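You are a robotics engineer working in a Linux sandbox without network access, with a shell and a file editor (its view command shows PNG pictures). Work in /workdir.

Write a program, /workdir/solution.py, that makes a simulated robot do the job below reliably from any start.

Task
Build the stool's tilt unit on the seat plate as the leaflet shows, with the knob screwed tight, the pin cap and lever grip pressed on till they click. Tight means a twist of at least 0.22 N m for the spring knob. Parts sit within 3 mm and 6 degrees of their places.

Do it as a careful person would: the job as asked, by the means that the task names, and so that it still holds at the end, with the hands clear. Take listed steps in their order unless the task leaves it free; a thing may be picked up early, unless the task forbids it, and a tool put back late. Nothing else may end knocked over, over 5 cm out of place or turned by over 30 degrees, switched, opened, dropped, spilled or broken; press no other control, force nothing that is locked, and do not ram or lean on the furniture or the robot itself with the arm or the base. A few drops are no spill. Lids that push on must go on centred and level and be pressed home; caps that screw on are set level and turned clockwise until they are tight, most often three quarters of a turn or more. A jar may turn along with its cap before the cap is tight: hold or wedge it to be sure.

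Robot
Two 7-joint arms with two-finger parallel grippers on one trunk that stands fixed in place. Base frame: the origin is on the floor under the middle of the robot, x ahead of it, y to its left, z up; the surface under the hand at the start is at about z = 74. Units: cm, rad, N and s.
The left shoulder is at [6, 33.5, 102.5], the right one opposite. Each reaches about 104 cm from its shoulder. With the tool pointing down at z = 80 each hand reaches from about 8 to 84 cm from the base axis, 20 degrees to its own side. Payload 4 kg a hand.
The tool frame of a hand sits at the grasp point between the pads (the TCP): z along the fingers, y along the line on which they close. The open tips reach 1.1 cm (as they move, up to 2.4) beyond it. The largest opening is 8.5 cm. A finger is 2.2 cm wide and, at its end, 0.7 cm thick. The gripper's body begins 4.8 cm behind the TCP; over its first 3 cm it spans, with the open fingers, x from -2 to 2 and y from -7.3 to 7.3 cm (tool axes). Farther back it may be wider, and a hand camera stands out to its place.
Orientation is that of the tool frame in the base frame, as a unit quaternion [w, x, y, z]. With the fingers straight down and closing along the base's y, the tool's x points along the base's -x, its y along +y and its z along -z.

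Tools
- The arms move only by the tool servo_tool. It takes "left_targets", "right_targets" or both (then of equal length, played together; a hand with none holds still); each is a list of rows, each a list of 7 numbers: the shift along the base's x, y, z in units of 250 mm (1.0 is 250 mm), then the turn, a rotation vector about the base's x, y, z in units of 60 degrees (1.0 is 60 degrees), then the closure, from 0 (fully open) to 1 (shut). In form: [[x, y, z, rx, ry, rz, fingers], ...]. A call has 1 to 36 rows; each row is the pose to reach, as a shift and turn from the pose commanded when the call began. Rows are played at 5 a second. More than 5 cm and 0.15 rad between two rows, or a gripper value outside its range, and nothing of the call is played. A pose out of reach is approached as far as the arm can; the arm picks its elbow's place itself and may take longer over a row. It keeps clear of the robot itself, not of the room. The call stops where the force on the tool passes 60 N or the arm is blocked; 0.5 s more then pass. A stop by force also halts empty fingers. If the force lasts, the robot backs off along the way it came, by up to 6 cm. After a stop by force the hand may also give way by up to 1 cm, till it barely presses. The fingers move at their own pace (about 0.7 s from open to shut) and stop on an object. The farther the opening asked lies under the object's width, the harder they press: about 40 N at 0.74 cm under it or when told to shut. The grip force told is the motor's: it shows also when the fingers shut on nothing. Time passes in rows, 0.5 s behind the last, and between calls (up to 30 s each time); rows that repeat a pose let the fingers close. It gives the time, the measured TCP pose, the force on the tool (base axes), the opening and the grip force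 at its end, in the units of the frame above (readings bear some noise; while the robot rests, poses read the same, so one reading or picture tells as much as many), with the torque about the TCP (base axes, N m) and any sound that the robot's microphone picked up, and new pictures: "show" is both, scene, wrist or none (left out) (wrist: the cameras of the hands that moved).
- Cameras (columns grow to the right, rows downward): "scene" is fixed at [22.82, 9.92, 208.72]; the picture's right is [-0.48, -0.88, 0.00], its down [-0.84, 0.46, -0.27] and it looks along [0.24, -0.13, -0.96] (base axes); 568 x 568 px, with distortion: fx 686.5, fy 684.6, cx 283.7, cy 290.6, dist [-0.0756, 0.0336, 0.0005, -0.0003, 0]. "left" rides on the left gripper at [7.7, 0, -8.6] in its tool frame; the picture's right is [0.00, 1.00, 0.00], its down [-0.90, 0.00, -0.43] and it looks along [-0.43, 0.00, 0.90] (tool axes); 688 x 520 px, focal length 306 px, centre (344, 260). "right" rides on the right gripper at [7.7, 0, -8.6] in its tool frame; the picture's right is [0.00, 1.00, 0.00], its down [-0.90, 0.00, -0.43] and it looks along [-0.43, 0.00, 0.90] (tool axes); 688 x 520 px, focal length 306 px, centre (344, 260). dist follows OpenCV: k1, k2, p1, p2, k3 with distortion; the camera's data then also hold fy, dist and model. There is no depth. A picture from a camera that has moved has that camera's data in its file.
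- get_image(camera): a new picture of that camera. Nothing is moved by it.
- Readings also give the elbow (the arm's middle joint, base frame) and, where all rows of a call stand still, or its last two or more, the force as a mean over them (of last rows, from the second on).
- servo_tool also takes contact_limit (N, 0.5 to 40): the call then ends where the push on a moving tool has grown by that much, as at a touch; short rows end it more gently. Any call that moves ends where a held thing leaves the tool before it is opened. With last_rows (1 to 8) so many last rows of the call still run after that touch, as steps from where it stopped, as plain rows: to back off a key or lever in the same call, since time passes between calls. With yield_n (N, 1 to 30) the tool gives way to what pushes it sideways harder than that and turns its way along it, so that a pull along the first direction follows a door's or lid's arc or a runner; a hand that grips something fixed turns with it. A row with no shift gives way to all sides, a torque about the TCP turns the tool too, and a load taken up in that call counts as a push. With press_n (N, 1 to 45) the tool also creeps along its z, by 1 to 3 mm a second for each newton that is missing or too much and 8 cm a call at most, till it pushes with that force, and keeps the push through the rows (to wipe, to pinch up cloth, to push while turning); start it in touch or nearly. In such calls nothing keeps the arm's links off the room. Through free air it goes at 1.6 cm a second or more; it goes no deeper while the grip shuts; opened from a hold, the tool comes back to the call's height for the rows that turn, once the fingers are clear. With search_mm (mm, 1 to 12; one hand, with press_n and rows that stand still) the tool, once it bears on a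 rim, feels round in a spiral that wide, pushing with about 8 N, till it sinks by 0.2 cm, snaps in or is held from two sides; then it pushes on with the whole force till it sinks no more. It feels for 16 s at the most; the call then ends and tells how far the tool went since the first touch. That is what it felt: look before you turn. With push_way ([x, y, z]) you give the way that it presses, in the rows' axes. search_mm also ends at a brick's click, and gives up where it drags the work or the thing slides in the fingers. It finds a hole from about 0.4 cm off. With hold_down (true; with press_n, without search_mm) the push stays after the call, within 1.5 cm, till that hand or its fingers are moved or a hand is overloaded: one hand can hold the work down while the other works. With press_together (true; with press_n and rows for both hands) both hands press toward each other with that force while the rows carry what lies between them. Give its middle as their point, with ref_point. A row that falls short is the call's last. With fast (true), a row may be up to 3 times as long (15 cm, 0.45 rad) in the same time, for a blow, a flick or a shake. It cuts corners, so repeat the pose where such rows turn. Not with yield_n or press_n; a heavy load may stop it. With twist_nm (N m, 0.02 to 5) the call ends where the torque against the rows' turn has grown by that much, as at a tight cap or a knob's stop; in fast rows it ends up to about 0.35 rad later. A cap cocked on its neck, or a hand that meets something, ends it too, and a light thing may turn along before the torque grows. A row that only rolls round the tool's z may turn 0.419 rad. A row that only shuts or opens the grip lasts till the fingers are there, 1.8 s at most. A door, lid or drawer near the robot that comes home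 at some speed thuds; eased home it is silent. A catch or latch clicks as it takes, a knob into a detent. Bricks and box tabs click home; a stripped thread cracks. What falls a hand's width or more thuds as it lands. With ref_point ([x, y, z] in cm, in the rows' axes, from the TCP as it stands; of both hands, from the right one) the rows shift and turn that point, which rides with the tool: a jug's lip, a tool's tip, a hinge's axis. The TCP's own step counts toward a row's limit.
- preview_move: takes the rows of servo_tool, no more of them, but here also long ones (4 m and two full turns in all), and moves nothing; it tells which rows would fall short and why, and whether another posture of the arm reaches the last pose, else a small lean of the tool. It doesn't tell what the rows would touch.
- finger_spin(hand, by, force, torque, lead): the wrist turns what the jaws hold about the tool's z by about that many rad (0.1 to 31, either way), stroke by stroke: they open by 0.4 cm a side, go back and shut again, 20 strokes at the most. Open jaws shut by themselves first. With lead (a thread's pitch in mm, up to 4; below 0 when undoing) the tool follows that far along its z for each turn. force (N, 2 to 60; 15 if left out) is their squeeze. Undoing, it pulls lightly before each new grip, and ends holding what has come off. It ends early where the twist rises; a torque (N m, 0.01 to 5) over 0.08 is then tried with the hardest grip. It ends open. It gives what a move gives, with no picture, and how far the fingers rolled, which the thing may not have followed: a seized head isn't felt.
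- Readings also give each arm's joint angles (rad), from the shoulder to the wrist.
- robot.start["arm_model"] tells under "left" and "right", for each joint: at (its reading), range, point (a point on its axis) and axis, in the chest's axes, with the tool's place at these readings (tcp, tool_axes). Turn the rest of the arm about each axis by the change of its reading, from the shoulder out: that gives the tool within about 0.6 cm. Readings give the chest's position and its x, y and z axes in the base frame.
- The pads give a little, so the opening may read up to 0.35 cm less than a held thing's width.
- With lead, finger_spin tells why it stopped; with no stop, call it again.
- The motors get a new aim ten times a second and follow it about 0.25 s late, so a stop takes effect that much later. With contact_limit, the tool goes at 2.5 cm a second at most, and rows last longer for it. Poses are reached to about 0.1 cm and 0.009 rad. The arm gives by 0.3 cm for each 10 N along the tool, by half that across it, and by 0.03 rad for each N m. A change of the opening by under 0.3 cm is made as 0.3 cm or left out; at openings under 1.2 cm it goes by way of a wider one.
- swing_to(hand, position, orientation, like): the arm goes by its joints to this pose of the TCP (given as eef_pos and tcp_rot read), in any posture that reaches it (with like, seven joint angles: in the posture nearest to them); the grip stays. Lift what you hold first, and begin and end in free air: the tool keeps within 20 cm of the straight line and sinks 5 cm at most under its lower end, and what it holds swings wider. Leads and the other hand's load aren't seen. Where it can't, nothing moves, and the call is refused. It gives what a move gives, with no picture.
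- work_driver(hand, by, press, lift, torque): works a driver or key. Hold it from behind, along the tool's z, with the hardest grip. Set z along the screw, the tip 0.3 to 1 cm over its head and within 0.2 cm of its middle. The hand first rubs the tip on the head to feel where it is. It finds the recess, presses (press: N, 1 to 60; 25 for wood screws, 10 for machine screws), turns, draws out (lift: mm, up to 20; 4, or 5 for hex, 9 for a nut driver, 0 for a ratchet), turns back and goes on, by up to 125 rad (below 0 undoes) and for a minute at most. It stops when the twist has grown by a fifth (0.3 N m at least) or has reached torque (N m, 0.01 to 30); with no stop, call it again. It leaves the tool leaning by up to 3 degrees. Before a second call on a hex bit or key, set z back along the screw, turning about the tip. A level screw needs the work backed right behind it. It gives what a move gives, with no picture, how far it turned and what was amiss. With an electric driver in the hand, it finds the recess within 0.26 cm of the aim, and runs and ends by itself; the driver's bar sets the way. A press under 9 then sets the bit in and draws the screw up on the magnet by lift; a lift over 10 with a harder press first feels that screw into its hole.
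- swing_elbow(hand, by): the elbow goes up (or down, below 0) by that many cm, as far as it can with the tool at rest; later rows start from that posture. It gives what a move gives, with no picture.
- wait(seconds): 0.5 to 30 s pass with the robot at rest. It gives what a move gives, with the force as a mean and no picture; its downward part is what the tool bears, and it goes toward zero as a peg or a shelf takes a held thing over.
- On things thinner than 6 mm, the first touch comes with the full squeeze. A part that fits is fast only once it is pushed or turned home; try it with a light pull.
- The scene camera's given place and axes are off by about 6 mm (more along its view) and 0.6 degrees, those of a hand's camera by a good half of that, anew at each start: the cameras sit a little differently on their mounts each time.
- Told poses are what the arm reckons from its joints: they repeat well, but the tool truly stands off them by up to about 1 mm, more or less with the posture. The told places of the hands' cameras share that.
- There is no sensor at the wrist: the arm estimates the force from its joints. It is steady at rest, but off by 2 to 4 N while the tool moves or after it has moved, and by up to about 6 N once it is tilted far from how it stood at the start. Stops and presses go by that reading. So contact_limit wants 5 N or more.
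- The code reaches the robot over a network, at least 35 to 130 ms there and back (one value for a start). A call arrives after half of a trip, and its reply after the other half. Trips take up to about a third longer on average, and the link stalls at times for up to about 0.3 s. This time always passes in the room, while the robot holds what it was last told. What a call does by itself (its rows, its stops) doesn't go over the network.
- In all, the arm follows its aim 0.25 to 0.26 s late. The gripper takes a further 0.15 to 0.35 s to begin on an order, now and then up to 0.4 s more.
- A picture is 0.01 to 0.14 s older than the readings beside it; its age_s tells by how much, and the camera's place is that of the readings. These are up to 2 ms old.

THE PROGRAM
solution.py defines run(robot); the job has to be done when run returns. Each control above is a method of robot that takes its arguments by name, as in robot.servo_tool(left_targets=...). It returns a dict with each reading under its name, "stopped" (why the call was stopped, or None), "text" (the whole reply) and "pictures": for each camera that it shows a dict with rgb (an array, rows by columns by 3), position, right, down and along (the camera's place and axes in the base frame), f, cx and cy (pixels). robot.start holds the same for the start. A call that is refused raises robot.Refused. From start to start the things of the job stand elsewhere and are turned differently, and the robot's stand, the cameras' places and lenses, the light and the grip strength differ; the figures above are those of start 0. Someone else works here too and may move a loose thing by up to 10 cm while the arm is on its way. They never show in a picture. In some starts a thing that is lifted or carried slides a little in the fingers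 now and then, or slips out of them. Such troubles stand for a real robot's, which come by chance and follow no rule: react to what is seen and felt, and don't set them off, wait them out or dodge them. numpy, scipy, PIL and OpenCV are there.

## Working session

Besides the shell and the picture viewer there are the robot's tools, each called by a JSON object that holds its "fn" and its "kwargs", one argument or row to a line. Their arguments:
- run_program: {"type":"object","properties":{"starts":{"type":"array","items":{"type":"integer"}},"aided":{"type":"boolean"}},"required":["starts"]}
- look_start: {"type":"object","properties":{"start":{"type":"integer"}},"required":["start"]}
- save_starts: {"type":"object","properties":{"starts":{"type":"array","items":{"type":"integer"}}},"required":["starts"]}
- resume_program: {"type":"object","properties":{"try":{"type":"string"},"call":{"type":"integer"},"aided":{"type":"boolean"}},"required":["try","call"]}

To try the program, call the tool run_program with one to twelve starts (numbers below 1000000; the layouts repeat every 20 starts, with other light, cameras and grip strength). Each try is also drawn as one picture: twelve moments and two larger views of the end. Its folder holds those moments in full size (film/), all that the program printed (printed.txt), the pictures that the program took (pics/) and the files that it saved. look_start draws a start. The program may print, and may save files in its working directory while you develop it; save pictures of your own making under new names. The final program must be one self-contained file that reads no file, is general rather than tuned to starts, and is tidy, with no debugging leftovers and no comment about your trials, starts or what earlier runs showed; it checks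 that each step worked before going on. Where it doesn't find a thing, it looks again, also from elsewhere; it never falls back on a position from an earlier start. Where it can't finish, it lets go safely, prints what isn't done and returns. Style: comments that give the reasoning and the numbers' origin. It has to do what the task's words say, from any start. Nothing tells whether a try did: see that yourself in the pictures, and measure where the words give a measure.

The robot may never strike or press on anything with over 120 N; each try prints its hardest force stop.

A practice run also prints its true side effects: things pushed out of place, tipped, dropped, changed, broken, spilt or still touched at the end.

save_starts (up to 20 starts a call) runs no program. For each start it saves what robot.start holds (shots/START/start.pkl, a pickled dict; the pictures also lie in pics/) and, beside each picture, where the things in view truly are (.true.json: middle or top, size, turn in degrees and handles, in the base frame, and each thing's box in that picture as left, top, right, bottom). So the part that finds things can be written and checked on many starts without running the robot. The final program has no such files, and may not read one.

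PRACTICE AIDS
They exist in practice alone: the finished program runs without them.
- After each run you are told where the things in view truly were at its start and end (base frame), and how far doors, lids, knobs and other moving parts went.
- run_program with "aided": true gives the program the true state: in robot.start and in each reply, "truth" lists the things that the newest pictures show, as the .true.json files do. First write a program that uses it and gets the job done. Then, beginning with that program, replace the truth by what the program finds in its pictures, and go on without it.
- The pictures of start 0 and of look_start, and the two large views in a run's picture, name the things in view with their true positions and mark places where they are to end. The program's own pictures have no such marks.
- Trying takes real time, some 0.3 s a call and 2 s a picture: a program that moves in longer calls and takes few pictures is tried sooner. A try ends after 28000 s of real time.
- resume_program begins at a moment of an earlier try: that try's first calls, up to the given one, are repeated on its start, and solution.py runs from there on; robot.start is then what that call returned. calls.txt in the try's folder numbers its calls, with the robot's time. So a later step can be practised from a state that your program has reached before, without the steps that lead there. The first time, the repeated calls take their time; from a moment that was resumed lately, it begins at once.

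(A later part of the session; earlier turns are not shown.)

```bash
cd /workdir && sed -n 1610,1763p solution.py
```

```text
            arm.aim = arm.T
        return norm((left.T - right.T)[:3, 3])

    def click(self, part, place):
        """Presses a cap or grip home between the fingertips of both hands, harder and harder till it snaps.
        The pads alone would let it slide at 20 N, and the loose plate would at 8 N."""
        left, right = self.arms.values()
        if left.steadying is None:
            self.back(left, *place.backing)
        self.back(right, part, [0, 0, part.shape.cloud[:, 2].min()])
        span = norm((left.T - right.T)[:3, 3])
        for force in (10, 20, 25, 30, 35, 40, 45):  # push fits take up to 45 N
            slid_off = span - self.squeeze(force) > 1.2  # more than the part's way and the arms' give
            if slid_off or right.snapped or right.reply["stopped"]:
                break
        self.squeeze(2)
        self.rise(right)
        self.rise(left)
        if not right.snapped:
            raise Trouble(f"the {part.kind} did not click")

    def screw(self, arm, place):
        """Turns the knob down its thread, of 1.25 mm pitch, to 0.4 N m: the 0.22 asked, with a margin for the
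        wrist's estimate. The 0.7 cm of thread take about three calls."""
        knob, T = arm.held, arm.T @ arm.in_hand
        arm.held = None  # the fingers open between the strokes
        try:
            if norm(arm.in_hand[:2, 3]) > 0.15 or angle(arm.T[:3, 2], -UP) > 2:  # the wrist has to turn about the stud
                arm.grip(ZONES["knob"][2] + NARROW)
                arm.line(pose([*place.T[:2, 3], arm.T[2, 3]], swing(arm.T[:3, 2], -UP) @ arm.T[:3, :3]), 0.5, rest=1)
            for _ in range(6):
                arm.read(self.robot.finger_spin(hand=arm.hand, by=31, force=25, torque=0.4, lead=1.25))
                arm.aim, stopped = arm.T, arm.reply["stopped"]
                if stopped:
                    break
        finally:
            arm.held, arm.in_hand = knob, inv(arm.T) @ T
            self.let_go(arm)
        if "twist" not in (stopped or ""):
            raise Trouble("the knob did not come tight")

    def bring(self, plan):
        """Takes the held part into its place, with the other hand's help where it is needed, and lets go."""
        arm, part, place = self.arms[plan.hand], plan.part, plan.place
        if not place.entered(part.T):
            self.carry(arm, shifted(plan.drop, -place.way * (place.run + 2) + (1 + place.way[2]) * UP))
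        self.bench.tried.append(plan.drop)
        if place.backing:
            self.back(self.arms["left"], *place.backing)
        if part.kind == "knob":
            self.steady(self.arms[OTHER[arm.hand]])
        try:
            self.insert(arm, place)
        except Trouble:
            if not arm.gripping or self.withdraw(arm, place):
                raise
        if part.kind == "knob":
            self.screw(arm, place)
        else:
            self.let_go(arm)

    def fit(self, kind, place):
        """One step of the leaflet, from fetching the part to the look at it in its place."""
        plan, part = self.take(kind, place)
        if plan:
            self.bring(plan)
        self.check(part, place, plan and self.arms[plan.hand])
        to_press = kind in PRESSED and not self.arms["right"].snapped
        if to_press:
            self.click(part, place)
        self.bench.loose.remove(part)
        self.bench.built.append(part)
        for arm in self.arms.values():
            if arm.steadying is not None:
                self.rise(arm)
        if to_press:
            self.find_unit()  # the squeeze shifts it

    def free_hands(self):
        """Takes the hands off the unit, and puts a part that is still held back where it came from."""
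        for arm in self.arms.values():
            if arm.steadying is not None:
                self.park(arm)
        for arm in self.arms.values():
            if arm.held and arm.gripping:
                try:
                    self.put_down(arm, arm.taken_at)
                except Trouble:
                    pass  # it slipped out on the way, and will be looked for
            if arm.held:
                self.let_go(arm)

    def build(self):
        """Works through the leaflet. After a trouble the hands are freed and the step is tried anew."""
        built, troubles, tried, upset = self.bench.built, [0] * len(STEPS), [[] for _ in STEPS], False
        while len(built) < len(STEPS):
            k = len(built)
            kind, place = self.place(k)
            self.bench.tried = tried[k]
            if kind in PRESSED and not troubles[k]:
                self.arms["right"].snapped = False
            try:
                if upset:
                    self.free_hands()
                    self.find_unit()
                if upset and kind in PRESSED:  # the pin or rod may have been pulled along: look at it first
                    built[-1].doubtful = False
                    self.bench.loose.append(built.pop())
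                else:
                    self.fit(kind, place)
                upset = False
            except (Trouble, self.robot.Refused) as trouble:
                troubles[k], upset = troubles[k] + 1, True
                if troubles[k] > 5:
                    raise
                print(f"Trying the {STEPS[k]} again, because {trouble}.")

    def place(self, k):
        """The leaflet's steps. The heights follow from stacking the parts on the sheet; the depths
        reach from where a part first meets the stud, a peg or a hole to its place."""
        plate, built = self.plate, {part.kind: part for part in self.bench.built}
        pin, housing, rod = (built.get(kind) for kind in ("pin", "housing", "rod"))
        on_stud = lambda z, depth, tilt=20, **more: Place(plate, pose([STUD_X, 0, z]), depth, tilt=tilt, **more)
        on_peg = lambda y: Place(plate, pose([PEG_X, y, SHEET + 0.5]), tilt=20, leeway=10)
        behind_rod = housing, [LEVER_X, 2.6, 0]
        return [("stop", on_stud(SHEET + 0.5, 10.5, 35)), ("stop", on_peg(-PEG_Y)), ("stop", on_peg(PEG_Y)),
                ("housing", Place(plate, pose([-0.5, 0, PIVOT_Z]), 9.5, tilt=10)),
                ("pin", Place(plate, pose([0, -0.06, PIVOT_Z], ALONG_Y), 7.4, -EY, 70, ["left"], aside=True)),
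                ("cap", Place(pin, pose([0, 0, -3.9]), 1.2, UP, -110, ["right"], aside=True,
                              backing=(pin, [0, 0, 4.3]))),
                ("sleeve", Place(housing, pose([POCKET_X, 0, 1.1]), 2.4, tilt=20)),
                ("seat", on_stud(DECK + 0.7, 6.5)), ("spring", on_stud(DECK + 2.8, 5.7)),
                ("disc", on_stud(DECK + 4.95, 1.7)),
                # The knob rests on the thread's start, 0.7 above the disc.
                ("knob", on_stud(DECK + 7.1, 0.7, 0, leeway=0, settle=pose(-0.7 * UP))),
                # The rod droops by the play in its hole: one degree.
                ("rod", Place(housing, pose([LEVER_X, -5.4, 0], ALONG_Y), 4.2, EY, -100, ["right"], aside=True,
                              backing=behind_rod, settle=pose(0.09 * EY, turn(rad(1) * EX)))),
                ("grip", Place(rod, pose([0, 0, -7.1]), 2.1, UP, -100, ["right"], backing=behind_rod))][k]


def run(robot):
    job = Job(robot)
    try:
        job.take_stock()
        job.build()
    except (Trouble, robot.Refused) as trouble:
        print(f"Stopped, because {trouble}. Not done: {', '.join(STEPS[len(job.plate.riders):])}.")
    try:
        job.free_hands()
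        for arm in job.arms.values():
            job.park(arm)
    except (Trouble, robot.Refused) as trouble:
        print(f"The hands could not be parked, because {trouble}.")
```

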